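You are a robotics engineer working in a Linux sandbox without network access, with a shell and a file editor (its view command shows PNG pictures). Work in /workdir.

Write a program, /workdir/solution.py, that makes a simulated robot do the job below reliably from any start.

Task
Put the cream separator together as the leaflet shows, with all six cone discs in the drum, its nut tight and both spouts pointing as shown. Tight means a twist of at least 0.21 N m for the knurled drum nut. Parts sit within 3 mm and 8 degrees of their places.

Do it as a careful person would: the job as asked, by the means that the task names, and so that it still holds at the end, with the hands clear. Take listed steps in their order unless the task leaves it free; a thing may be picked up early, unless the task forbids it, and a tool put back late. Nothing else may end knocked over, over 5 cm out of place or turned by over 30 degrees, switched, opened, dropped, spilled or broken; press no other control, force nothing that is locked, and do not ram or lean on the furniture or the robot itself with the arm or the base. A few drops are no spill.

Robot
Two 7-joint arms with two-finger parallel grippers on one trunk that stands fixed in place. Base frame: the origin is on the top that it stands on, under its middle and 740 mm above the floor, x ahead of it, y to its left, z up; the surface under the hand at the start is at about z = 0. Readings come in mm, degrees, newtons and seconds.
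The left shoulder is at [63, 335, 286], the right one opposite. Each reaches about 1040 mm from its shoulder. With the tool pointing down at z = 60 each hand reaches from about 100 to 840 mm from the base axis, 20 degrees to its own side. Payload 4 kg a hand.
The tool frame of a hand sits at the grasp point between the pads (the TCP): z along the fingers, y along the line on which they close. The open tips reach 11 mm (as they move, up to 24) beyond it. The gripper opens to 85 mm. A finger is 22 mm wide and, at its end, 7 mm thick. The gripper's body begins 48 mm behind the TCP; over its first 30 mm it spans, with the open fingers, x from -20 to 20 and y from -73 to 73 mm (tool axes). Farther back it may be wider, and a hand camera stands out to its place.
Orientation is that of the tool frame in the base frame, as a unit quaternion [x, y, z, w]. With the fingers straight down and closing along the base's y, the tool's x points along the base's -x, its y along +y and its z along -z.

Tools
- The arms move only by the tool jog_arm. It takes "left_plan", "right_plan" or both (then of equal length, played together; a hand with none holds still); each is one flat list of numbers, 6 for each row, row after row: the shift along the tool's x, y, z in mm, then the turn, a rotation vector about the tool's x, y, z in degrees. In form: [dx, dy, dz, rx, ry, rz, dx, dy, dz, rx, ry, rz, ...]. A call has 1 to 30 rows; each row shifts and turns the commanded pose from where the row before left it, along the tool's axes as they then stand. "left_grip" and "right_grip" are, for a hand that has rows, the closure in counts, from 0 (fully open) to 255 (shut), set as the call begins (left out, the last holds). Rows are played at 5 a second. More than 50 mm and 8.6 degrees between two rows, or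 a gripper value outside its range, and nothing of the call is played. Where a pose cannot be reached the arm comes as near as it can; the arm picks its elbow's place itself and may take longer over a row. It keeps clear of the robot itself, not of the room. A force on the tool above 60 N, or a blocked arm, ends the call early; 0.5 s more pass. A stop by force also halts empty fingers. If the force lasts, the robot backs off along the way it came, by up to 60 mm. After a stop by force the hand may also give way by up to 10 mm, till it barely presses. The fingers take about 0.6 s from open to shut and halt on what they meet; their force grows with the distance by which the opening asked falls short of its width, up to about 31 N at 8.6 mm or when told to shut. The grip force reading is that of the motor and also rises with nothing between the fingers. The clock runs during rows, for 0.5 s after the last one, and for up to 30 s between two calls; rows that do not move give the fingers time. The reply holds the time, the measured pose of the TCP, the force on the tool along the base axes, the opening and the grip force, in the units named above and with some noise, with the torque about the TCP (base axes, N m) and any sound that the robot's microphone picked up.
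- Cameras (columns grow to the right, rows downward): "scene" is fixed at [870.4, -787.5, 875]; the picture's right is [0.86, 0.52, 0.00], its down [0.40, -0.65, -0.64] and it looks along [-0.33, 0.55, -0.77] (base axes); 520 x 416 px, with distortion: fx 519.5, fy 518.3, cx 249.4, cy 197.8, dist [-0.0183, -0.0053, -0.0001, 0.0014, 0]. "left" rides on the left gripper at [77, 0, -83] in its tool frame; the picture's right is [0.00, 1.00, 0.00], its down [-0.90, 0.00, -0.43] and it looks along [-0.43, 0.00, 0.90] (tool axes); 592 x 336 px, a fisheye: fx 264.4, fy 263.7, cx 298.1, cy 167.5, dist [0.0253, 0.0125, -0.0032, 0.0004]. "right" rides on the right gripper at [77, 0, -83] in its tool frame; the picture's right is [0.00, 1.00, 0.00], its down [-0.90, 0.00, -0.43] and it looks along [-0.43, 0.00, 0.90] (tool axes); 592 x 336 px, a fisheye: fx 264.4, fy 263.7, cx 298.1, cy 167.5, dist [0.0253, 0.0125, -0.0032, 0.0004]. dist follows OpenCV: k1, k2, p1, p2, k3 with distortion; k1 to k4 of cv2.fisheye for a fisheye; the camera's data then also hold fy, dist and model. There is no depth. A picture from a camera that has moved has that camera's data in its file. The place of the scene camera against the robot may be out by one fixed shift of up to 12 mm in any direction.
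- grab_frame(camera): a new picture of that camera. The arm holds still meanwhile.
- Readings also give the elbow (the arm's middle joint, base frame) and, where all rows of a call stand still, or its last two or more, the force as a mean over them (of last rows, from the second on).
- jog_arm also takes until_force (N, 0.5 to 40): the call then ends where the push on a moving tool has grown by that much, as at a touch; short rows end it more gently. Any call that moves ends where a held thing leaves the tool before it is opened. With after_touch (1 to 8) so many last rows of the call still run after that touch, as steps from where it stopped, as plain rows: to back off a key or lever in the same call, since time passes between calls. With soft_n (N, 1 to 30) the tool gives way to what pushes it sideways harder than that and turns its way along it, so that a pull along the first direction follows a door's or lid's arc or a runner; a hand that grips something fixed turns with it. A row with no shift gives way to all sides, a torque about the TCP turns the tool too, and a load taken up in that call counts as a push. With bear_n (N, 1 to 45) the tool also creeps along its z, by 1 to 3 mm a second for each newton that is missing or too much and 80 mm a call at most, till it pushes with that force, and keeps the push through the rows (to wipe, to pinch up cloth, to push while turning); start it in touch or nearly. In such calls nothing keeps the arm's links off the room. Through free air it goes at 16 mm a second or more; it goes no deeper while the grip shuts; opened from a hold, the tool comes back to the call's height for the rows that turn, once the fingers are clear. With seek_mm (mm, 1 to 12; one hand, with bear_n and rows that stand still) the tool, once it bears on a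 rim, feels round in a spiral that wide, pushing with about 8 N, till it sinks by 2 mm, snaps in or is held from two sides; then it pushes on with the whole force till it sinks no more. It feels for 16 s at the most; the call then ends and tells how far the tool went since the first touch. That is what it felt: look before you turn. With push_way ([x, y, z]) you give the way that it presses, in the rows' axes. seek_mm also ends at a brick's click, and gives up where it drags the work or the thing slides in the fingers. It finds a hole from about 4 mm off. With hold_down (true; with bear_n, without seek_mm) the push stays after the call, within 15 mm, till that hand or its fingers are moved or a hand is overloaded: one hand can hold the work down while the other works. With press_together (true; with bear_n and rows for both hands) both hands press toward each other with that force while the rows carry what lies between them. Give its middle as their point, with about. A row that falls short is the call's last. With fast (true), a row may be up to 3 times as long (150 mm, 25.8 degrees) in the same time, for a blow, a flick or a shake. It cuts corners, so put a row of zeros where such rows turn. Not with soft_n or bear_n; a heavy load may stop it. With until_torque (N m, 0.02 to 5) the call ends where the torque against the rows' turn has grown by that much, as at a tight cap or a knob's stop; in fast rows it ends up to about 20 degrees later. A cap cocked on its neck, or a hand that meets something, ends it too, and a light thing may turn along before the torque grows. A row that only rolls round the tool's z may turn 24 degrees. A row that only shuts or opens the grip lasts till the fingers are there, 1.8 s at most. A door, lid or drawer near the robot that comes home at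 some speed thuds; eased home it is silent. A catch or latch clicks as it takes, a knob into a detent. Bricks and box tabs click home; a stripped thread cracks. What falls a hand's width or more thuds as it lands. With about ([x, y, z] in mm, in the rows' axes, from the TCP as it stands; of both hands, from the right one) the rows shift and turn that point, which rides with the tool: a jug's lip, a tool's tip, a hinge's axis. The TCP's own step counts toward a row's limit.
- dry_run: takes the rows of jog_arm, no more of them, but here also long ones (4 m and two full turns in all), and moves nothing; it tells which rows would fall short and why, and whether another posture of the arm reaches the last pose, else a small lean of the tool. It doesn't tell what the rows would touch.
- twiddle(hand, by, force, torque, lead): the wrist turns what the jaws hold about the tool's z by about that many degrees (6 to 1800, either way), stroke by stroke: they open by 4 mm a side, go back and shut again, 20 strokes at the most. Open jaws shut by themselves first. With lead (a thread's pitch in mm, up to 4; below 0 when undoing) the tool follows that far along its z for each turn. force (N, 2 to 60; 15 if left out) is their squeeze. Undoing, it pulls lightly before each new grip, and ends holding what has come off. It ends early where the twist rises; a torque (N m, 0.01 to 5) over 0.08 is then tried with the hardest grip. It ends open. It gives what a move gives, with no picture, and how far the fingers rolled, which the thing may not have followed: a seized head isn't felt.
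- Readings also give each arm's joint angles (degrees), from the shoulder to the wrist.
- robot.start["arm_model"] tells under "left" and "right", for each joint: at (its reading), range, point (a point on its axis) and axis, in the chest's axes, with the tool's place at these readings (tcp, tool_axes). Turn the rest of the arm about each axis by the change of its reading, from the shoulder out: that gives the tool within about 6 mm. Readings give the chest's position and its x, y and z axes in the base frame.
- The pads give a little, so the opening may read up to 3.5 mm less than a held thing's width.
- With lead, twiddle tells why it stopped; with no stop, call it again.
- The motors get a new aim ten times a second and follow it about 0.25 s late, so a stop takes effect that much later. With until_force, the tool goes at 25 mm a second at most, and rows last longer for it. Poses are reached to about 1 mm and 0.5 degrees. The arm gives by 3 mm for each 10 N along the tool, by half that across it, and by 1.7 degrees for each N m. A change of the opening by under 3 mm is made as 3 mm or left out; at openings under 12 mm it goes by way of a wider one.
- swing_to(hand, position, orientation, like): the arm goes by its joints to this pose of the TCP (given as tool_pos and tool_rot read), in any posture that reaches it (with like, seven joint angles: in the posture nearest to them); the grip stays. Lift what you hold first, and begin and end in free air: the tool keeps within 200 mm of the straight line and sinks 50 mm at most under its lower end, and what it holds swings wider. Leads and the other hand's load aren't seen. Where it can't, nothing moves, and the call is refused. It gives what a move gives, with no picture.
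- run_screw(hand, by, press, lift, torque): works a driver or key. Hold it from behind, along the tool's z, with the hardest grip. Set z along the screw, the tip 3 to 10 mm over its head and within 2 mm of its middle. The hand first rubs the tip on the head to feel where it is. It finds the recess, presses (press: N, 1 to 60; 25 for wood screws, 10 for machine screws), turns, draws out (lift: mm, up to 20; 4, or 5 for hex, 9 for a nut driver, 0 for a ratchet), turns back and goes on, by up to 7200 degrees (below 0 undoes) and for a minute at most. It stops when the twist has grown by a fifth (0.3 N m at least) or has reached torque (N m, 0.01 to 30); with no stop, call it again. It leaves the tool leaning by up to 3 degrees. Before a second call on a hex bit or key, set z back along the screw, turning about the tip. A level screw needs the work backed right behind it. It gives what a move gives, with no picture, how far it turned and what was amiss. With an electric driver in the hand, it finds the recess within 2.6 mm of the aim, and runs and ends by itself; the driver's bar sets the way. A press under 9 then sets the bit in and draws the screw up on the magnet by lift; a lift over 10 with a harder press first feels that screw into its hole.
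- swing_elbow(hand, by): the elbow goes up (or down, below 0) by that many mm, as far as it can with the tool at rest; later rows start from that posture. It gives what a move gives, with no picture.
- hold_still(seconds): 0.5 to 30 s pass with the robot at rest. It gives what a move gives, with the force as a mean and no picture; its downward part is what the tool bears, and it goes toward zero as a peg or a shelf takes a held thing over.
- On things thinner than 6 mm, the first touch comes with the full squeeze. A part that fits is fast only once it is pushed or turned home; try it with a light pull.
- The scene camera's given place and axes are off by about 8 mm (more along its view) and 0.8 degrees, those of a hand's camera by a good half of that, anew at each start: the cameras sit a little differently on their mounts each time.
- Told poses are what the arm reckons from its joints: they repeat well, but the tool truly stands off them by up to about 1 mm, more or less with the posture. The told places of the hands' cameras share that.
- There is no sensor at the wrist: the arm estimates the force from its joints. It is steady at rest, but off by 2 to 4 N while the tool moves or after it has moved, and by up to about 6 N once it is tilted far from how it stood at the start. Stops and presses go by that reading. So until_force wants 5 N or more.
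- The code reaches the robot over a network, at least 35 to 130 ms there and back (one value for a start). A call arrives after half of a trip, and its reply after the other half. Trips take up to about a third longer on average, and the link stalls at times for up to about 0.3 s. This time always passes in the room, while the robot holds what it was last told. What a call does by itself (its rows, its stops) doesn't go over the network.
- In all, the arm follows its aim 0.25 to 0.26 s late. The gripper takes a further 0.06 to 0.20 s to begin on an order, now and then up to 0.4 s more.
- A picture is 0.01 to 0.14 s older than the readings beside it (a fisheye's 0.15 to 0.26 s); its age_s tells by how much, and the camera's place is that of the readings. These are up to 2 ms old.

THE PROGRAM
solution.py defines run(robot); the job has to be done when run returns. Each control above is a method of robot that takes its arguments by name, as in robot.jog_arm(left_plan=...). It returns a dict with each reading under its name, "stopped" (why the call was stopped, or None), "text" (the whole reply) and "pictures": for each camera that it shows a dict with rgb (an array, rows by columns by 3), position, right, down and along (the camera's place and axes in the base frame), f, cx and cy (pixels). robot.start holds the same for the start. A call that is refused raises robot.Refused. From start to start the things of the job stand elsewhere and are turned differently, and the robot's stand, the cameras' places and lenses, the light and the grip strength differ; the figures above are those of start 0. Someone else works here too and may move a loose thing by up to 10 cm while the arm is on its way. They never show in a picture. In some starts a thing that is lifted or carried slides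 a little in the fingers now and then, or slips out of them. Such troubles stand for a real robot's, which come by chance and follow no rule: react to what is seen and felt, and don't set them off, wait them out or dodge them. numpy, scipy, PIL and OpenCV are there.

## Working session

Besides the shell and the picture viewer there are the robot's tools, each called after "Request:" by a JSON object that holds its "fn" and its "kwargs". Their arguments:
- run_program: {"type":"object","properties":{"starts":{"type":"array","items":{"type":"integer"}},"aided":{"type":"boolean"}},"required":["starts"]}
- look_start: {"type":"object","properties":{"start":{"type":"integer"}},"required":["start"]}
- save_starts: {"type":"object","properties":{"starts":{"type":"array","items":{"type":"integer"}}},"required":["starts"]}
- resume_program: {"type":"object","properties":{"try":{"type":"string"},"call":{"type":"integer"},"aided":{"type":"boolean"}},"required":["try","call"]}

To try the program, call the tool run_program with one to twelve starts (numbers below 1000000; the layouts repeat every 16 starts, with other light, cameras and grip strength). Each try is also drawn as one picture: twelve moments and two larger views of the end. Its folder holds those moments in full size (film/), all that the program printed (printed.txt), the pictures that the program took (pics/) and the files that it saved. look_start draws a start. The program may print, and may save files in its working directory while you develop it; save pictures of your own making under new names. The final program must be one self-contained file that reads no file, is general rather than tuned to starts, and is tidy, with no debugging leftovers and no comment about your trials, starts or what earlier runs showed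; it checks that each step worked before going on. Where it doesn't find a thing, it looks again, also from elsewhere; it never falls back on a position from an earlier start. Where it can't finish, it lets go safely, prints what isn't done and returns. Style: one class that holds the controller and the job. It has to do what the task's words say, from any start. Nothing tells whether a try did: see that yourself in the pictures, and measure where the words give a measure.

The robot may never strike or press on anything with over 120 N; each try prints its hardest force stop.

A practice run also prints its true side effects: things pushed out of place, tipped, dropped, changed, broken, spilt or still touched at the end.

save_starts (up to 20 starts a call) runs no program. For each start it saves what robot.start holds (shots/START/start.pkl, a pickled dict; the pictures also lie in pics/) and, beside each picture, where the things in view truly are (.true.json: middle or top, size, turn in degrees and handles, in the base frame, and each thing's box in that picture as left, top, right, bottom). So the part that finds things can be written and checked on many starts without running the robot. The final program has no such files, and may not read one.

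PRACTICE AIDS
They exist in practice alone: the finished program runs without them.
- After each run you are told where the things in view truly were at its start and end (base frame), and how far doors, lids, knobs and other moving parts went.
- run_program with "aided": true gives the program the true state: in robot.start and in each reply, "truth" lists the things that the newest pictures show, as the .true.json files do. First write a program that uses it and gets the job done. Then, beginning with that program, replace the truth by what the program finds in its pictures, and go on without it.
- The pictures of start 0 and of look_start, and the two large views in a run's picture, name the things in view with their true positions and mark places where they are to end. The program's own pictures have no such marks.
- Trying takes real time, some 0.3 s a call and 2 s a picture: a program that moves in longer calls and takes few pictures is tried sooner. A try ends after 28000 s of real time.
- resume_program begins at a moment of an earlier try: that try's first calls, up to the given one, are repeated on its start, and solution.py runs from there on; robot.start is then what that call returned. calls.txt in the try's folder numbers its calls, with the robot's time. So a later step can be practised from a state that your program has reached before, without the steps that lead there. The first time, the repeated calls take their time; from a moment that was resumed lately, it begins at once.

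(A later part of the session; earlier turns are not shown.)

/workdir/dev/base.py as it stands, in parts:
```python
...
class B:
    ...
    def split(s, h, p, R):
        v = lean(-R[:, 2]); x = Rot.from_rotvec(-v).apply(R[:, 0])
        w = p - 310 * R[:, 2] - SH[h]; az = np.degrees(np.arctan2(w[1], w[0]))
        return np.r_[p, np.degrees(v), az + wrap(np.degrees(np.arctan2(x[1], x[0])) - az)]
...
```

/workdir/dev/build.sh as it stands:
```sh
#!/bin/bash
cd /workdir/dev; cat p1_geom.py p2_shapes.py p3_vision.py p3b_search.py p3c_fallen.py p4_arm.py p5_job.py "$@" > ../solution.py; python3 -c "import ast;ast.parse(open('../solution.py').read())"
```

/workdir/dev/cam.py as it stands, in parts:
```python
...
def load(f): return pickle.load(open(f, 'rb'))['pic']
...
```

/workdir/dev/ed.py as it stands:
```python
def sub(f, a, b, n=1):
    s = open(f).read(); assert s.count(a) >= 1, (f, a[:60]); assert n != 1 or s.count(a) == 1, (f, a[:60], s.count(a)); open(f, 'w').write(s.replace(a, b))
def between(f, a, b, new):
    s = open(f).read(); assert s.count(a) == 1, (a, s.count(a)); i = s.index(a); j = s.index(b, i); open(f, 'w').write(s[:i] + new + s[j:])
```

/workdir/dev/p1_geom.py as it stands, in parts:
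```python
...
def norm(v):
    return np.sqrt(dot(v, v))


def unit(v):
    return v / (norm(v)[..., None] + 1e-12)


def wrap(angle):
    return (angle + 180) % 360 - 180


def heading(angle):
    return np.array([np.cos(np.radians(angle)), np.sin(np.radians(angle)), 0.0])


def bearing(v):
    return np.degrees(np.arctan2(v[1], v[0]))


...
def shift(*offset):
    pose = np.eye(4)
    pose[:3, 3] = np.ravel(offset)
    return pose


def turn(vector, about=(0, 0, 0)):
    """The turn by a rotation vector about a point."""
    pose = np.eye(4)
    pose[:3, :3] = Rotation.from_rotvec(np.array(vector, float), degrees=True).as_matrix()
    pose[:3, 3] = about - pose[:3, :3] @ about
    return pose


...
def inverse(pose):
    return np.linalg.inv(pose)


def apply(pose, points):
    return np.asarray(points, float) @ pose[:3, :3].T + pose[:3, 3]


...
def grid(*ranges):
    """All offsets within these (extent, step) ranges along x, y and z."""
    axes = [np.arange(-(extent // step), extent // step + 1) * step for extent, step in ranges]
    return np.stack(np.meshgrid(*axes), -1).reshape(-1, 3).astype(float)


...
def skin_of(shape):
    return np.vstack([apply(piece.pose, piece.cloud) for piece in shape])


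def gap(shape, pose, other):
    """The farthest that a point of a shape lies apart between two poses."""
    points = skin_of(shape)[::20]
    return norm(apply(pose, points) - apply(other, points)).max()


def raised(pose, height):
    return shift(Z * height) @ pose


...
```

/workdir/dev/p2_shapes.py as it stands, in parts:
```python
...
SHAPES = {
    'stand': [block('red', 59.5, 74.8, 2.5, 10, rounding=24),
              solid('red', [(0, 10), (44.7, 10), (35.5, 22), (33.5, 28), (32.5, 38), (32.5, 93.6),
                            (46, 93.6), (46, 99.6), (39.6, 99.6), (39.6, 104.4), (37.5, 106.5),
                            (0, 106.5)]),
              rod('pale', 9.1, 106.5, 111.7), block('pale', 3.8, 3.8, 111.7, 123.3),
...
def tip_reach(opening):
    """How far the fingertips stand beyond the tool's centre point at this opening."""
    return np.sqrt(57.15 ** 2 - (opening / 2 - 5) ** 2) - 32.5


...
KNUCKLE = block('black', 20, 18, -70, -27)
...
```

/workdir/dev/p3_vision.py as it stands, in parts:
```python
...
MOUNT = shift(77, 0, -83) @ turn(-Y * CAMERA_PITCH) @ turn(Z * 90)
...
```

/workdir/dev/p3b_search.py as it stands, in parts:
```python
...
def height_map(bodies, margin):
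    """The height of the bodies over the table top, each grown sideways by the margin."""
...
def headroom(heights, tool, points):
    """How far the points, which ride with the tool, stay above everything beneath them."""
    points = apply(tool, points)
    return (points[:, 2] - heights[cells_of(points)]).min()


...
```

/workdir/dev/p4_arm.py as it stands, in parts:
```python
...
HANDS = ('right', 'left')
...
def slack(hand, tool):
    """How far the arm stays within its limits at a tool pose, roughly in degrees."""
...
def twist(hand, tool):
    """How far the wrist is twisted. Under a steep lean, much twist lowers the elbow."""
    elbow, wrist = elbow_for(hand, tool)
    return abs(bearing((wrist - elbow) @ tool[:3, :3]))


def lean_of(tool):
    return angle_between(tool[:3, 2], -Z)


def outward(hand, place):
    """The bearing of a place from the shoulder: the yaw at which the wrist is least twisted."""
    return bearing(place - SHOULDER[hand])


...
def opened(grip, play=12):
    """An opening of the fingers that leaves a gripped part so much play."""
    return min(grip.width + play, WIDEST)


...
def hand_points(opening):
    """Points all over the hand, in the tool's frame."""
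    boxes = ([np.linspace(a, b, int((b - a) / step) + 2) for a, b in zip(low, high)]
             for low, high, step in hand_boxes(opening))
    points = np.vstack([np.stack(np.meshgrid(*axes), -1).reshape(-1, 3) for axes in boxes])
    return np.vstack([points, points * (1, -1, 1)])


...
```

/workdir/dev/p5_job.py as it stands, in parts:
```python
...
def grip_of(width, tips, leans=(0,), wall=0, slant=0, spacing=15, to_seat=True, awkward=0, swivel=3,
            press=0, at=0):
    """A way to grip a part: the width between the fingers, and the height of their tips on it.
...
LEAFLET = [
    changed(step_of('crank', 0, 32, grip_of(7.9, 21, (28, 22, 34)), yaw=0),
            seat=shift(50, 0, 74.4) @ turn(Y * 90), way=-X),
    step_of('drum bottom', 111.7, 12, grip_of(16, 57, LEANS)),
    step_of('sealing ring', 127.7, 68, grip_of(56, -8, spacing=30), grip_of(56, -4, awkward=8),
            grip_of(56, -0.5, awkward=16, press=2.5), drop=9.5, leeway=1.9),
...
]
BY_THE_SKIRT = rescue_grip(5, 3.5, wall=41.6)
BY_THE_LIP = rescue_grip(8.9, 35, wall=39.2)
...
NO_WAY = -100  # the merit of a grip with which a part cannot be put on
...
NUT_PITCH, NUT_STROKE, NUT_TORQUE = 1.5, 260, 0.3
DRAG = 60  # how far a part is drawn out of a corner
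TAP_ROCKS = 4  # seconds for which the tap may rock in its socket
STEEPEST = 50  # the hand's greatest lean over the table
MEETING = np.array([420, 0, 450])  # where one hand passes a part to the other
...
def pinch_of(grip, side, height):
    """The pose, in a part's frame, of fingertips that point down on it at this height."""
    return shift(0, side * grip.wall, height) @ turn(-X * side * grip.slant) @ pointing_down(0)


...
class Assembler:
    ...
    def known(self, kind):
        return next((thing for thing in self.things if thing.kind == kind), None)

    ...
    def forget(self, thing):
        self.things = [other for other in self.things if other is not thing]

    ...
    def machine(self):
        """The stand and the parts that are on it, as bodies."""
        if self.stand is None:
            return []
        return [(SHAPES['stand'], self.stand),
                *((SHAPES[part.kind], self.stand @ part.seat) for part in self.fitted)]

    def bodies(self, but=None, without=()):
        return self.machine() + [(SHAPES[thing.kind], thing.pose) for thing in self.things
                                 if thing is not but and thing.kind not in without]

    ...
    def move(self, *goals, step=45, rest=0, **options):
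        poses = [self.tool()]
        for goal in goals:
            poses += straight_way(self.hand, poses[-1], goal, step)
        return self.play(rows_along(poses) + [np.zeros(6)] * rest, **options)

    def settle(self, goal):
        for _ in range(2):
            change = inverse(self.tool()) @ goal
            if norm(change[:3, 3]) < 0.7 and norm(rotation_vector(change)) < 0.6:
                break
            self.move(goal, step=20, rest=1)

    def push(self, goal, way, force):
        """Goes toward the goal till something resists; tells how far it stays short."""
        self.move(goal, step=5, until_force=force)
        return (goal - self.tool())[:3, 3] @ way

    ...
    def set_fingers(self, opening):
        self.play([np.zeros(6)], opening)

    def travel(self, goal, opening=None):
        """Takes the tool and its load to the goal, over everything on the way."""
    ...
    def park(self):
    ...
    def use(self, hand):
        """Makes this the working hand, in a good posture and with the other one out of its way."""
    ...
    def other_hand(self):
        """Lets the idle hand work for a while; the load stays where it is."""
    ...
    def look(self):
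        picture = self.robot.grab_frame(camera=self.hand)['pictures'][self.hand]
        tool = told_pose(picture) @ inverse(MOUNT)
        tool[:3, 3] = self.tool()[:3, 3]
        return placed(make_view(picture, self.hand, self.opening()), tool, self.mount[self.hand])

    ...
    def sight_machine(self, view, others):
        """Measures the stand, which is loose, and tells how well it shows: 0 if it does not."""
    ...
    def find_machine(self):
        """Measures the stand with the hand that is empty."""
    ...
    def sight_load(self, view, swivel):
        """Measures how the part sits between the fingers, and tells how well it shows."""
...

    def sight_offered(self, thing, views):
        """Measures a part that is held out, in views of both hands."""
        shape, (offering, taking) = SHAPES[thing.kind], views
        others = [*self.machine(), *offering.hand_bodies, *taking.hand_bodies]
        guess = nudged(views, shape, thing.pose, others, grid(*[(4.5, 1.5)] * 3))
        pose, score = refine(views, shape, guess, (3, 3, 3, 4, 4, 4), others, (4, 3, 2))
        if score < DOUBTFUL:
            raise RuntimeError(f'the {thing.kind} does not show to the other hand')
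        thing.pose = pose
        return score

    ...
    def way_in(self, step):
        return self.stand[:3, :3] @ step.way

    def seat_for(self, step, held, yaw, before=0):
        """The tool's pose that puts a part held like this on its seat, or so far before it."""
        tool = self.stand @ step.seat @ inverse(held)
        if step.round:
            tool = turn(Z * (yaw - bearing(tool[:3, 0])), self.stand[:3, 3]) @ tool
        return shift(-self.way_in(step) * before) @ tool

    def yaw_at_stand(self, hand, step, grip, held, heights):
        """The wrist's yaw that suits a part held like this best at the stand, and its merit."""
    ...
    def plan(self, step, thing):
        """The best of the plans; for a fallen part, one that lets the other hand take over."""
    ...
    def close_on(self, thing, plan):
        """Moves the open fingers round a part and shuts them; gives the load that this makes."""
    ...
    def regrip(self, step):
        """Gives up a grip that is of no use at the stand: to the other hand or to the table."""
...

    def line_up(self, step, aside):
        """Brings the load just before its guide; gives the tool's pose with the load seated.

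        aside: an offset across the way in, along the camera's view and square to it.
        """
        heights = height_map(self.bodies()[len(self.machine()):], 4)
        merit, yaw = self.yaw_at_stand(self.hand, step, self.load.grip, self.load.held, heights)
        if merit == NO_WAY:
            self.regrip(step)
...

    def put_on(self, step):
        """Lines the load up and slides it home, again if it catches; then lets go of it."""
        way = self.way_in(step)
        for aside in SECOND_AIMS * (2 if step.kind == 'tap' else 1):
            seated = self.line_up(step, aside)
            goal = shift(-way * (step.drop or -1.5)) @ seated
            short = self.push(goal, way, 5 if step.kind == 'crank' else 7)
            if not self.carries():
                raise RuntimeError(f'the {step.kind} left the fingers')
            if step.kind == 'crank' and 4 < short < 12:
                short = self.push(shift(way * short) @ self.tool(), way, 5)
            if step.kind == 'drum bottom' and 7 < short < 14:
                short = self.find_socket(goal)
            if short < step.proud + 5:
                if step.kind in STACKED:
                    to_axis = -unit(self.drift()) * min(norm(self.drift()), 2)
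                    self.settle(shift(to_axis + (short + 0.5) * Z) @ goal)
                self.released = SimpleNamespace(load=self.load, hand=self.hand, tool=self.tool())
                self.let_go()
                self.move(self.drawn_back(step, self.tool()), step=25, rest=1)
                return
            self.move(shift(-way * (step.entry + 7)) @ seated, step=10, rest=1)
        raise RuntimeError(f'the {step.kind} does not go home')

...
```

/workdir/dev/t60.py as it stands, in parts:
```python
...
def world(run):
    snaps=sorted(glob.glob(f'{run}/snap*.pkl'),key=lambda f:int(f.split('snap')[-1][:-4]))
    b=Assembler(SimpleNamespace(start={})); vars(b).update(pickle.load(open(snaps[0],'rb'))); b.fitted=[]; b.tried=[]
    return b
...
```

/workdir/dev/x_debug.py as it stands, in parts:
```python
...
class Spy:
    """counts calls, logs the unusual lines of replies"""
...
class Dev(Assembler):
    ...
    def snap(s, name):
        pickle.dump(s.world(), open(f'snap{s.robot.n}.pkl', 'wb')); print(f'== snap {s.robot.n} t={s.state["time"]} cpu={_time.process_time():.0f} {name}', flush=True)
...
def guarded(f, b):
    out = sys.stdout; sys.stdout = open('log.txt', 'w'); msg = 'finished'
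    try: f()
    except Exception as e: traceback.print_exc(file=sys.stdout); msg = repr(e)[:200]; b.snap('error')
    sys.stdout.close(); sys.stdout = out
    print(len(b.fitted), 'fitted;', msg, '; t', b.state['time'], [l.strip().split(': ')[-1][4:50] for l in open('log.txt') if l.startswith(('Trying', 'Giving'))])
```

```bash
cd /workdir/runs; for r in 050_start129 053_start147; do grep -n -B8 -A14 -m1 'stand 0.6[37] d \[\(13.1\|-15.4\)' $r/log.txt | cut -c1-220; echo; done; grep -l 'stand is not where' */log.txt; cd ../dev; python3 pv.py 058_start186 39 42 44 full
```

```text
32--- 0 skim milk spout
33-  plan left merit 46.7 wide 85 grip 79.4/62.5 lean 0 [628.1 200.3  85.4] z[-0. -0.] yaw -14.9
34-  fit skim milk spout 0.81 [628.8 200.4  10.1] z[0. 0.] yaw -90.0
35-  moved 0.8  loc p0032_l_skim_milk_spout ['T[631.0, 178.0, 44.0] y40.0 t0 z[10.0, 78.0]']
36-  push short 0.2 off [-0.3 -0.9  0.2] F [0.4, -0.3, 0.6] n 34
37-  shut 77.7
38-  picked l pos [628.1, 200.2, 117.5] open 77.7 21.9 q [17, 46, 9, 71, -7, 62, 6] elb -1 n 38
39-  held 0.61 d [-0.3  0.4 -0.1] [-0.1 -0.6 -0.2] open 77.7 p0040_l_skim_milk_spout ['T[569.0, -97.0, 244.0] y89.0 t0 z[210.0, 279.0]'] [549.9 -83.9 210.4]
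40:  stand 0.67 d [13.1 59.2 -0.1] yaw 88.7 ['T[564.0, -15.0, 62.0] y88.0 t0 z[0.0, 124.0]']
41-  held 0.61 d [ 0. -0.  0.] [0. 0. 0.] open 77.7 p0043_l_skim_milk_spout ['T[582.0, -40.0, 235.0] y89.0 t1 z[200.0, 270.0]'] [562.9 -26.1 200.9]
42-  stand 0.64 d [-0. -0.  0.] yaw 88.6 ['T[564.0, -15.0, 62.0] y88.0 t0 z[0.0, 124.0]']
43-  DROP lower skim milk spout [564. -28. 177.]
44-Trying again: the part was dropped on purpose.
45-  trouble l pos [563.8, -28.1, 252.3] open 85.3 0.0 q [43, 46, 20, 47, -14, 88, -62] elb -3 n 46
46-    ['T[581.0, -38.0, 134.0] y88.0 t0 z[100.0, 168.0]']
47-== snap 46 t=120.1 cpu=56 trouble
48--- 0 skim milk spout
49-  HUNT [564. -28. 177.]
50-  anyhow e36 0.88 [563. -24. 140.] tilt 0
51-  examined 0.88 p0054_l_skim_milk_spout
52-  found [562.6 -24.6 100.7] z[-0.1  0.2] yaw -41.8 tilt 0 ['T[581.0, -38.0, 134.0] y88.0 t0 z[100.0, 168.0]']
53-  stand 0.62 d [ 0.1 -0.  -0. ] yaw 88.3 ['T[564.0, -15.0, 62.0] y88.0 t0 z[0.0, 124.0]']
54-  check 0.84 [-0.7 -0.   0.4] z[-0.6  0.2] yaw 0.1 misfit 1.4 p0055_l_skim_milk_spout ['T[581.0, -38.0, 134.0] y88.0 t0 z[100.0, 168.0]']

43-  examined 0.80 p0055_l_skim_milk_spout
44-  found [429.3  -2.4  15.5] z[  0.9 -20.2] yaw -112.1 tilt 21 ['T[423.0, -35.0, 39.0] y18.0 t21 z[-20.0, 98.0]']
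45-  plan right merit 51.9 wide 85 grip 79.4/62.5 lean 0 [430.4 -29.   86.1] z[-0.9 20.2] yaw -5.2
46-  moved 1.8  loc p0058_r_skim_milk_spout ['T[423.0, -35.0, 39.0] y18.0 t21 z[-20.0, 98.0]']
47-  push short 1.0 off [ 0.2 -0.2  0.9] F [0.6, 0.6, 0.9] n 60
48-  shut 78.8
49-  picked r pos [431.4, -38.2, 116.6] open 78.8 40.4 q [24, 31, -1, 109, -32, 36, -5] elb 0 n 63
50-  held 0.58 d [-3.2 -0.1  0. ] [ 0.4 -3.4  0.3] open 78.8 p0065_r_skim_milk_spout ['T[528.0, -207.0, 243.0] y88.0 t3 z[205.0, 282.0]'] [ 508.4 -194.9  209.7]
51:  stand 0.63 d [-15.4  83.2  -0.2] yaw 90.3 ['T[495.0, -96.0, 62.0] y90.0 t0 z[0.0, 124.0]']
52-  held 0.57 d [ 0.2 -0.1  0.1] [0.1 0.2 0. ] open 78.8 p0067_r_skim_milk_spout ['T[514.0, -121.0, 235.0] y90.0 t1 z[200.0, 270.0]'] [ 495.1 -107.6  201.7]
53-  stand 0.58 d [-0.3  0.2 -0. ] yaw 90.3 ['T[495.0, -96.0, 62.0] y90.0 t0 z[0.0, 124.0]']
54-  push short 2.5 off [0.4 0.2 2.5] F [0.5, 0.3, 4.4] n 68
55-  stand 0.62 d [-0.   0.2  0. ] yaw 90.3 ['T[495.0, -96.0, 62.0] y90.0 t0 z[0.0, 124.0]']
56-  check 0.90 [ 0.2 -0.3  0.8] z[0.  0.2] yaw 0.1 misfit 0.8 p0071_r_skim_milk_spout ['T[514.0, -121.0, 134.0] y91.0 t0 z[100.0, 168.0]']
57-== snap 71 t=205.0 cpu=77 skim milk spout
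58--- 1 cream spout
59-  plan right merit 53.4 wide 27 grip 8.9/29 lean 0 [565.6  50.8  63.7] z[0. 0.] yaw 40.1
60-  fit cream spout 0.74 [541.3  80.6  10.1] z[-0.  0.] yaw 100.6
61-  moved 1.3  loc p0073_r_cream_spout ['T[538.0, 104.0, 31.0] y151.0 t0 z[10.0, 52.0]']
62-  push short -0.5 off [ 0.  -0.2 -0.5] F [1.1, -0.3, 0.5] n 75
63-  shut 9.2
64-  picked r pos [566.6, 51.1, 96.5] open 9.2 40.5 q [37, 55, 0, 57, 0, 67, 3] elb 1 n 77
65-  DROP carry cream spout [535.  59.  63.]

050_start131/log.txt
050_start132/log.txt
050_start135/log.txt
```

View /workdir/v/a.png

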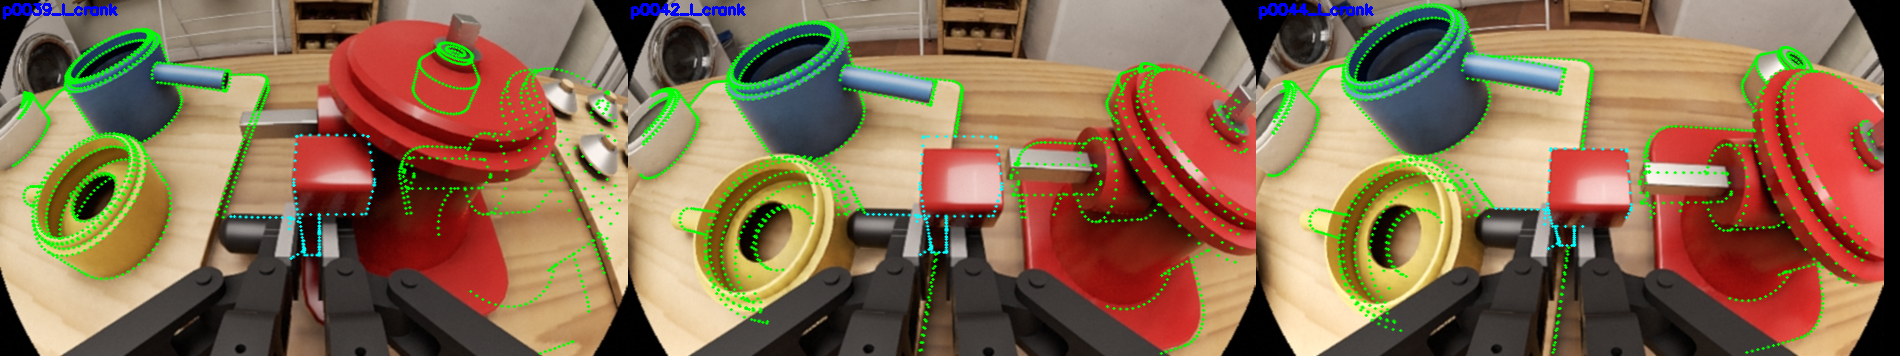

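View /workdir/runs/058_start186/film/03_127s.png

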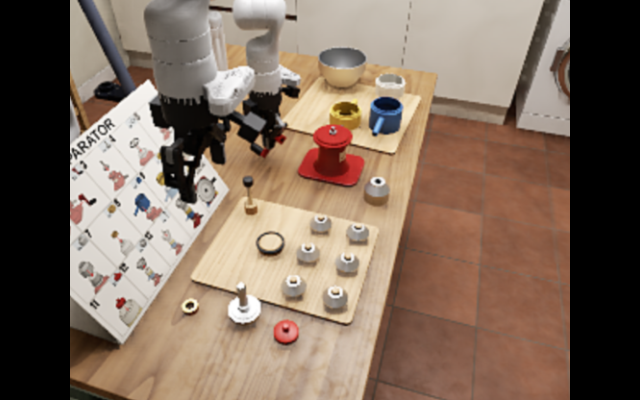

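```bash
cd /workdir/dev; export OMP_NUM_THREADS=1 OPENBLAS_NUM_THREADS=1; cat ed.py; cat > t61.py <<'EOF'
exec(open('t60.py').read().split("if __name__")[0])
seen=set()
for run in sorted(glob.glob('/workdir/runs/05[478]_start*')):
    n=int(run.split('start')[1])
    if n%16 in seen: continue
    seen.add(n%16)
    b=world(run); step=LEAFLET[0]; crank=b.known('crank')
    skin=skin_of(SHAPES['crank'])[::3]
    h=height_map(b.bodies(crank)[1:],4)
    out=[headroom(h,shift(-b.way_in(step)*k)@b.stand@step.seat,skin) for k in (0,20,25,32,39)]
    p=b.plan(step,crank)
    t=b.seat_for(step,inverse(p.grasp),0,47)
    print(n%16,np.round(out),p.hand,round(lean_of(t)),[[round(slack(hd,raised(t,k))) for k in (0,60,120,150)] for hd in HANDS],'twist',[round(twist(p.hand,raised(t,k))) for k in (0,120)])
EOF
python3 t61.py | sort -n
```

```text
def sub(f, a, b, n=1):
    s = open(f).read(); assert s.count(a) >= 1, (f, a[:60]); assert n != 1 or s.count(a) == 1, (f, a[:60], s.count(a)); open(f, 'w').write(s.replace(a, b))
def between(f, a, b, new):
    s = open(f).read(); assert s.count(a) == 1, (a, s.count(a)); i = s.index(a); j = s.index(b, i); open(f, 'w').write(s[:i] + new + s[j:])
0 [10. 10. 10. 10. 10.] left 62 [[30, 25, 25, 27], [30, 30, 30, 30]] twist [163, 146]
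1 [10. 10. 10. 10. 10.] left 62 [[43, 43, 41, 41], [43, 43, 41, 39]] twist [180, 161]
2 [10. 10. 10. 10.  3.] left 62 [[27, 27, 27, 27], [27, 27, 27, 27]] twist [165, 148]
3 [10. 10. 10. 10. 10.] left 62 [[24, 24, 24, 24], [24, 24, 24, 24]] twist [166, 148]
4 [10. 10. 10. 10. 10.] left 62 [[28, 28, 28, 28], [28, 28, 28, 28]] twist [178, 163]
5 [10. 10. 10. 10. 10.] left 62 [[19, 19, 19, 19], [19, 19, 19, 19]] twist [180, 160]
6 [10. 10. 10. 10.  1.] left 62 [[39, 39, 39, 39], [39, 39, 38, 36]] twist [173, 155]
7 [9. 9. 9. 9. 9.] left 62 [[19, 19, 19, 19], [19, 19, 19, 19]] twist [170, 152]
8 [ 9. 10. 10. 10. 10.] left 62 [[43, 43, 43, 42], [43, 41, 38, 37]] twist [170, 152]
9 [10. 10. 10. 10. 10.] left 62 [[18, 12, 12, 14], [21, 21, 21, 21]] twist [160, 144]
10 [10. 10. 10. 10. 10.] left 62 [[27, 27, 27, 27], [27, 27, 27, 27]] twist [178, 163]
11 [10. 10. 10. 10.  5.] left 62 [[27, 27, 27, 27], [27, 27, 27, 27]] twist [178, 163]
12 [10. 10. 10. 10. 10.] left 62 [[36, 36, 36, 36], [5, -1, -1, 2]] twist [166, 178]
13 [10. 10. 10. 10.  4.] left 62 [[28, 28, 28, 28], [28, 28, 28, 28]] twist [165, 148]
14 [10. 10. 10. 10. 10.] left 62 [[22, 22, 22, 22], [22, 22, 22, 22]] twist [169, 151]
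15 [10. 10. 10. 10.  1.] left 62 [[31, 31, 31, 31], [31, 31, 31, 31]] twist [180, 161]
```

```bash
cd /workdir/dev; export OMP_NUM_THREADS=1 OPENBLAS_NUM_THREADS=1; cat > /tmp/e.py <<'EOF'
import sys; sys.path.insert(0,'/workdir/dev')
from ed import *
f='/workdir/dev/p5_job.py'
sub(f,"""DRAG = 60  # how far a part is drawn out of a corner
""","""DRAG = 60  # how far a part is drawn out of a corner
OVER_THE_STAND = 120  # how far above its seat the crank clears the whole stand
""")
sub(f,"""BY_THE_SKIRT = rescue""","""BY_THE_SPINDLE = grip_of(7.6, 114)
BY_THE_SKIRT = rescue""")
sub(f,"""    def sight_offered(self, thing, views):""","""    def sight_both(self, step):
        \"\"\"Measures the load, and the stand behind it.\"\"\"
        view, stood = self.look(), self.stand
        self.sight_load(view, self.load.grip.swivel)
        shown = self.sight_machine(view, [(SHAPES[step.kind], view.tool @ self.load.held)])
        if not (shown or self.load.blind):
            self.find_machine()
            self.load.blind = True
            raise RuntimeError(f'the stand did not show past the {step.kind}')
        if norm((self.stand - stood)[:3, 3]) > 20:
            raise RuntimeError('the stand has been moved')

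    def sight_offered(self, thing, views):""")
between(f,"    def line_up(self, step, aside):","    def put_on(self, step):",'''    def shift_for_room(self, step):
        """The least shift of the bare stand that gives the crank and the hand room to come in."""
        near, far = (height_map(self.bodies()[1:], margin) for margin in (2, 16))
        tools = [self.seat_for(step, self.load.held, 0, before) for before in (0, 25, 54)]
        hand, foot = hand_points(self.load.grip.width), apply(self.stand, skin_of(SHAPES['stand']))
        points = np.vstack([apply(tools[1] @ self.load.held, skin_of(SHAPES[step.kind])),
                            *(apply(tool, hand) for tool in tools)])
        for offset in sorted(grid((120, 6), (120, 6), (0, 1)), key=norm):
            if (headroom(far, shift(offset), points) > 2
                    and all(slack(self.hand, shift(offset) @ tool) > 1 for tool in tools)
                    and all(headroom(near, shift(offset / k), foot) > -1 for k in (1, 2))):
                return offset
        return np.zeros(3)

    def slide_stand(self, offset):
        """Takes the bare stand by its spindle and slides it over the table."""
        square = wrap(4 * (outward(self.hand, self.stand[:3, 3]) - bearing(self.stand[:3, 0]))) / 4
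        spin = outward(self.hand, self.stand[:3, 3]) - square - bearing(self.stand[:3, 0])
        grip = BY_THE_SPINDLE
        grasp = turn(Z * spin) @ pinch_of(grip, 0, grip.tips) @ shift(0, 0, -tip_reach(grip.width))
        plan = SimpleNamespace(grip=grip, grasp=grasp, wide=opened(grip, 24), back=shift(0, 0, -40))
        self.use(self.hand)
        self.travel(self.stand @ grasp @ plan.back, plan.wide)
        self.sight_machine(self.look(), [])
        held = self.close_on(SimpleNamespace(kind='stand', pose=self.stand), plan).held
        self.move(shift(offset) @ self.tool(), step=5, until_force=25)
        self.stand = self.tool() @ held
        self.set_fingers(plan.wide)
        self.move(self.tool() @ plan.back, step=20, rest=1)
        self.sight_machine(self.look(), [])
        self.park()

    def make_room(self, step):
        """Has the idle hand slide the stand, if that is too close to other things for the crank."""
        offset = self.shift_for_room(step)
        if norm(offset) > 12:
            self.park()
            with self.other_hand():
                self.slide_stand(offset)

    def line_up(self, step, aside):
        """Brings the load just before its guide; gives the tool's pose with the load seated.

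        aside: an offset across the way in, along the camera's view and square to it.
        """
        if step.kind == 'crank' and self.load.grip.to_seat:
            self.make_room(step)
        heights = height_map(self.bodies()[len(self.machine()):], 4)
        merit, yaw = self.yaw_at_stand(self.hand, step, self.load.grip, self.load.held, heights)
        if merit == NO_WAY:
            self.regrip(step)
            raise RuntimeError(f'the {step.kind} needed another grip')

        def ready(before=step.entry + 7):
            tool = self.seat_for(step, self.load.held, yaw, before)
            square = unit(np.cross(self.way_in(step), (tool @ MOUNT)[:3, 2]))
            return shift(aside[0] * np.cross(square, self.way_in(step)) + aside[1] * square) @ tool

        is_there = np.abs(ready() - self.tool()).max() < 6
        if not is_there and step.kind == 'crank':
            self.travel(raised(ready(step.entry + 15), OVER_THE_STAND))
            self.sight_both(step)
            self.push(ready(step.entry + 15), -Z, 10)
        elif not is_there:
            self.travel(ready(step.entry + 15))
        for _ in range(4):
            before = ready()
            self.sight_both(step)
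            self.settle(ready())
            if gap([KNUCKLE], before, ready()) < 2.5:
                break
        return ready(0)

''')
EOF
python3 /tmp/e.py; cat > t62.py <<'EOF'
exec(open('t60.py').read().split("if __name__")[0])
import time
seen={}
for run in sorted(glob.glob('/workdir/runs/0[45][0-9]_start*')):
    n=int(run.split('start')[1])
    if not run.split('/')[-1].startswith(('046','049','054','057','058')): continue
    b=world(run); step=LEAFLET[0]; crank=b.known('crank')
    p=b.plan(step,crank); b.hand=p.hand; b.forget(crank)
    b.load=SimpleNamespace(held=inverse(p.grasp),grip=p.grip)
    t=time.time(); o=b.shift_for_room(step); out=[o[:2]]
    if n%16 not in seen:
        seen[n%16]=1; s=b.stand
        for d in ((28,65),(0,90),(-15,83),(-60,40),(40,20)):
            b.stand=shift(*d,0)@s; out.append(b.shift_for_room(step)[:2])
    print(n%16,n,p.hand,*out,round(time.time()-t,1))
EOF
python3 t62.py | sort -n
```

```text
6 102 left [ 0. -6.] [  0. -66.] [ 30. -90.] [  0. -84.] [ 48. -42.] [  0. -24.] 0.4
7 103 left [0. 6.] [  0. -30.] [  0. -54.] [  0. -48.] [30. -6.] [0. 0.] 0.2
8 104 right [0. 0.] [  0. -42.] [  0. -66.] [-24. -54.] [  0. -12.] [0. 0.] 0.2
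9 105 left [0. 0.] [  0. -42.] [  0. -66.] [  0. -60.] [ 24. -18.] [0. 0.] 0.2
10 106 left [0. 0.] [  0. -48.] [-24. -66.] [-12. -60.] [ 12. -18.] [ 0. -6.] 0.2Traceback (most recent call last):
  File "/workdir/dev/t62.py", line 8, in <module>
    p=b.plan(step,crank); b.hand=p.hand; b.forget(crank)
  File "<string>", line 1900, in plan
  File "<string>", line 1871, in plans
AttributeError: 'NoneType' object has no attribute 'pose'
```

```bash
cd /workdir/dev; export OMP_NUM_THREADS=1 OPENBLAS_NUM_THREADS=1; grep -n '== snap' ../runs/046_start107/log.txt | head -3; sed -i 's/    b=world(run); step=LEAFLET\[0\]; crank=b.known(.crank.)/&\n    if crank is None: print("skip",run); continue/' t62.py; python3 t62.py | sort -n
```

```text
27:== snap 30 t=68.5 cpu=51 survey
33:== snap 30 t=68.5 cpu=52 trouble
51:== snap 58 t=159.6 cpu=62 crank
0 112 left [0. 0.] [  0. -60.] [  0. -84.] [  0. -78.] [ 66. -36.] [  0. -18.] 0.4
0 160 left [0. 0.] 0.0
0 176 left [0. 0.] 0.0
skip /workdir/runs/046_start107
1 113 left [0. 0.] [  0. -54.] [  0. -78.] [  0. -72.] [  0. -30.] [-6. -6.] 0.3
1 161 left [0. 0.] 0.0
1 177 left [0. 0.] 0.0
2 114 left [0. 0.] [-18. -66.] [-24. -84.] [ -6. -78.] [ 12. -30.] [ -6. -24.] 0.3
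2 178 left [0. 0.] 0.0
3 115 left [0. 0.] [ 12. -24.] [ 24. -54.] [ 24. -48.] [ 18. -18.] [0. 0.] 0.2
3 179 left [0. 0.] 0.0
3 179 left [0. 0.] 0.0
4 116 left [0. 0.] [  0. -54.] [  0. -84.] [  0. -72.] [ 12. -30.] [  0. -12.] 0.3
4 180 left [0. 0.] 0.0
4 180 left [0. 0.] 0.0
5 117 left [0. 0.] [  0. -60.] [  0. -84.] [  0. -78.] [ 24. -36.] [  0. -12.] 0.3
5 181 left [0. 0.] 0.0
6 102 left [ 0. -6.] [  0. -66.] [ 30. -90.] [  0. -84.] [ 48. -42.] [  0. -24.] 0.4
6 118 left [0. 0.] 0.0
6 150 left [0. 0.] 0.0
6 182 left [ 0. -6.] 0.0
7 103 left [0. 6.] [  0. -30.] [  0. -54.] [  0. -48.] [30. -6.] [0. 0.] 0.2
7 119 left [0. 6.] 0.0
7 151 left [0. 6.] 0.0
7 151 left [0. 6.] 0.0
7 183 left [0. 6.] 0.0
8 104 right [0. 0.] [  0. -42.] [  0. -66.] [-24. -54.] [  0. -12.] [0. 0.] 0.2
8 120 right [0. 0.] 0.0
8 152 left [0. 0.] 0.0
8 184 right [0. 0.] 0.0
9 105 left [0. 0.] [  0. -42.] [  0. -66.] [  0. -60.] [ 24. -18.] [0. 0.] 0.2
9 121 left [0. 0.] 0.0
9 153 left [0. 0.] 0.0
9 185 left [0. 0.] 0.0
10 106 left [0. 0.] [  0. -48.] [-24. -66.] [-12. -60.] [ 12. -18.] [ 0. -6.] 0.2
10 122 left [0. 0.] 0.0
10 154 left [0. 0.] 0.0
10 186 left [0. 0.] 0.0
11 123 left [0. 0.] [  0. -60.] [  0. -84.] [  0. -78.] [ 12. -36.] [  0. -12.] 0.3
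11 155 left [0. 0.] 0.0
11 171 left [0. 0.] 0.0
11 187 left [0. 0.] 0.0
12 108 left [0. 0.] [  0. -54.] [ 12. -78.] [ 24. -72.] [ 48. -48.] [-12.  -6.] 0.3
12 124 left [0. 0.] 0.0
12 156 left [0. 0.] 0.0
12 172 left [0. 0.] 0.0
12 188 left [0. 0.] 0.0
13 109 left [0. 0.] [  0. -66.] [  0. -90.] [  0. -84.] [ 30. -42.] [  0. -18.] 0.4
13 125 right [ 0. -6.] 0.0
13 157 left [0. 0.] 0.0
13 173 left [0. 0.] 0.0
13 189 left [0. 0.] 0.0
14 110 left [0. 0.] [  0. -54.] [-18. -72.] [  0. -66.] [ 24. -24.] [  0. -12.] 0.3
14 158 left [0. 0.] 0.0
14 174 left [0. 0.] 0.0
14 174 left [0. 0.] 0.0
15 111 left [0. 0.] [  0. -66.] [  0. -90.] [  0. -84.] [  0. -42.] [  0. -18.] 0.4
15 159 left [0. 0.] 0.0
15 175 left [0. 0.] 0.0
15 175 left [0. 0.] 0.0
```

```bash
cd /workdir/dev; cat e24.py; cat e22.py | head -30; sed -n 25,52p ../runs/046_start107/log.txt | cut -c1-200
```

```text
class Off(Dev):
    def line_up(s, step, aside):
        r = super().line_up(step, aside)
        if step.kind == 'sealing ring' and not s.done:
            s.done = True
            d = s.rng.uniform(3.5, 6) * heading(s.rng.uniform(0, 360)); print('  INJECT', d)
            s.move(shift(d) @ s.tool(), rest=1); return shift(d) @ r
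        return r
    def centre_ring(s, step, pose):
        print('  CENTRE', fmt(pose), 'seat', fmt(s.stand @ step.seat), s.tru('ring'), s.tru('drum bottom')); super().centre_ring(step, pose)
    def park(s):
        s.show('parking'); super().park()
def run(robot):
    b = Off(Spy(robot)); b.done = False
    b.rng = np.random.default_rng(int(abs(robot.start['right_joint angles'][0] * 1000 + robot.start['pictures']['scene']['f'] * 100)))
    LEAFLET[:] = [LEAFLET[k] for k in (1, 2, 3)]
    guarded(b.run, b)
class Dropper(Dev):
    plan_drop = None
    def drop(s, why):
        s.plan_drop = None; s.play([np.zeros(6)] * 5, min(s.opening() + 14, 85.3))
        s.load.gone = True; print('  DROP', why, s.load.kind, (s.tool() @ s.load.held)[:3, 3].round()); raise RuntimeError('the part was dropped on purpose')
    def move(s, *goals, **o):
        d = s.plan_drop
        if d and s.load and d[0] == 'carry' and o.get('step') == 49:
            super().move(*goals[:max(1, int(np.ceil(d[1] * len(goals))))], **o); s.drop('carry')
        if d and s.load and d[0] == 'lift' and o.get('step') == 16:
            a = s.tool(); super().move(shift((goals[0] - a)[:3, 3] * d[1]) @ a, step=16); s.drop('lift')
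        if d and s.load and d[0] == 'lower' and o.get('until_force') and s.load.grip.to_seat and norm((goals[0] - s.stand)[:2, 3]) < 120 and s.tool()[2, 3] > 60:
            a = s.tool(); super().move(shift((goals[0] - a)[:3, 3] * d[1] * 0.4 + s.rng.normal(0, 1.2, 3)) @ a, step=5); s.drop('lower')
        return super().move(*goals, **o)
    def fit(s, step):
        if s.current is not step:
            s.current = step; u = s.rng.uniform()
            s.plan_drop = None if step.kind in ('sealing ring', 'cone disc', 'float', 'float chamber') else ('carry', s.rng.uniform(0.1, 1.0)) if u < 0.72 else ('lift', s.rng.uniform(0.3, 1)) if u < 0.87 else ('lower', s.rng.uniform())
        super().fit(step)
    def assemble(s):
        try: super().assemble()
        except LookupError as e:
            if s.current.kind != 'crank' or s.load: raise
            print('Giving up: crank skipped', e); del LEAFLET[0]; s.lost = s.released = None; super().assemble()
def run(robot):
    b = Dropper(Spy(robot)); b.current = None
    b.rng = np.random.default_rng(int(abs(robot.start['right_joint angles'][0] * 1000 + robot.start['pictures']['scene']['f'] * 100)))
    LEAFLET[:] = [LEAFLET[k] for k in SUBSETS[int(b.rng.integers(len(SUBSETS)))]]
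    guarded(b.run, b)
SUBSETS = [(0, 1, 2, 9, 10), (11, 12, 13, 14, 15, 16)]
  fit drum bottom 0.68 [ 544.9 -500.5    0. ] z[ 0. -0.] yaw -45.0
  fit drum nut 0.75 [ 646.5 -568.5   -0. ] z[ 0. -0.] yaw -0.0
== snap 30 t=68.5 cpu=51 survey
-- 0 crank
  NO PLAN
Trying again: no hand can take the crank as it lies.
  trouble l pos [501.5, -69.1, 195.1] open 85.1 0.1 q [58, 46, 36, 62, -26, 77, -103] elb -16 n 30
    []
== snap 30 t=68.5 cpu=52 trouble
-- 0 crank
  HUNT [473. 105.  11.]
  anyhow e18 0.81 [450. 131.  22.] tilt 91
  anyhow e10 0.79 [450. 131.  21.] tilt 89
  examined 0.79 p0043_l_crank
  found [480.9 104.7  20.6] z[-2.4 57.2] yaw -177.6 tilt 90 []
  plan left merit 52.7 wide 26 grip 7.9/21 lean 90 [458.4 124.6  42.5] z[-26.9  -1.1] yaw 2.4
  moved 0.7  loc p0045_l_crank []
  push short -0.2 off [ 0.5  0.6 -0.2] F [1.7, 0.1, 1.1] n 47
  shut 8.0
  picked l pos [458.5, 124.7, 75.0] open 8.0 39.7 q [27, 52, 14, 76, -20, 80, -9] elb -4 n 50
  held 0.59 d [ 0.4 -0.5 -0.4] [0.2 0.  0.4] open 8.0 p0053_l_crank [] [518.8  11.2  75.2]
  stand 0.67 d [ 0.5  0.5 -0. ] yaw 89.8 []
   ![55] stopped in row 9 (left hand): touch
  push short 1.9 off [0.6 1.9 0.1] F [-0.7, 2.0, -1.9] n 55
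  stand 0.66 d [ 0.2  0.4 -0. ] yaw 89.8 []
  check 0.68 [-0.  -0.4  0.6] z[ 2.  -0.2] yaw 0.4 misfit 1.3 p0058_l_crank []
== snap 58 t=159.6 cpu=62 crank
-- 1 drum bottom
```

```bash
cd /workdir/dev; cat > e25.py <<'EOF'
class Moved(Dev):
    def survey(s):
        super().survey()
        if s.mode == 'plain': return
        near, foot = height_map(s.bodies()[1:], 6), apply(s.stand, skin_of(SHAPES['stand']))
        for _ in range(200):
            d = s.rng.uniform(55, 100) * heading(s.rng.uniform(55, 125) if s.mode == 'surprise' else s.rng.uniform(140, 190))
            if headroom(near, shift(d), foot) > -1: break
        old = s.stand; print('  INJECT', s.mode, d)
        s.slide_stand(d); print('  slid', (s.stand - old)[:3, 3], bearing(s.stand[:3, 0]) - bearing(old[:3, 0]))
        if s.mode == 'surprise': s.stand, s.axis = old, old[:3, 3]
        s.snap('injected')
    def make_room(s, step):
        print('  room', s.shift_for_room(step)); super().make_room(step)
def run(robot):
    b = Moved(Spy(robot))
    b.rng = np.random.default_rng(int(abs(robot.start['right_joint angles'][0] * 1000 + robot.start['pictures']['scene']['f'] * 100)))
    u = b.rng.uniform()
    b.mode = 'plain' if abs(robot.start['left_tool_pos'][1] - 43.5) < 0.3 else 'surprise' if u < 0.75 else 'leave'
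    print(b.mode)
    LEAFLET[:] = [LEAFLET[k] for k in (0, 1)]
    guarded(b.run, b)
EOF
./build.sh x_debug.py e25.py
```

```text
(no output)
```

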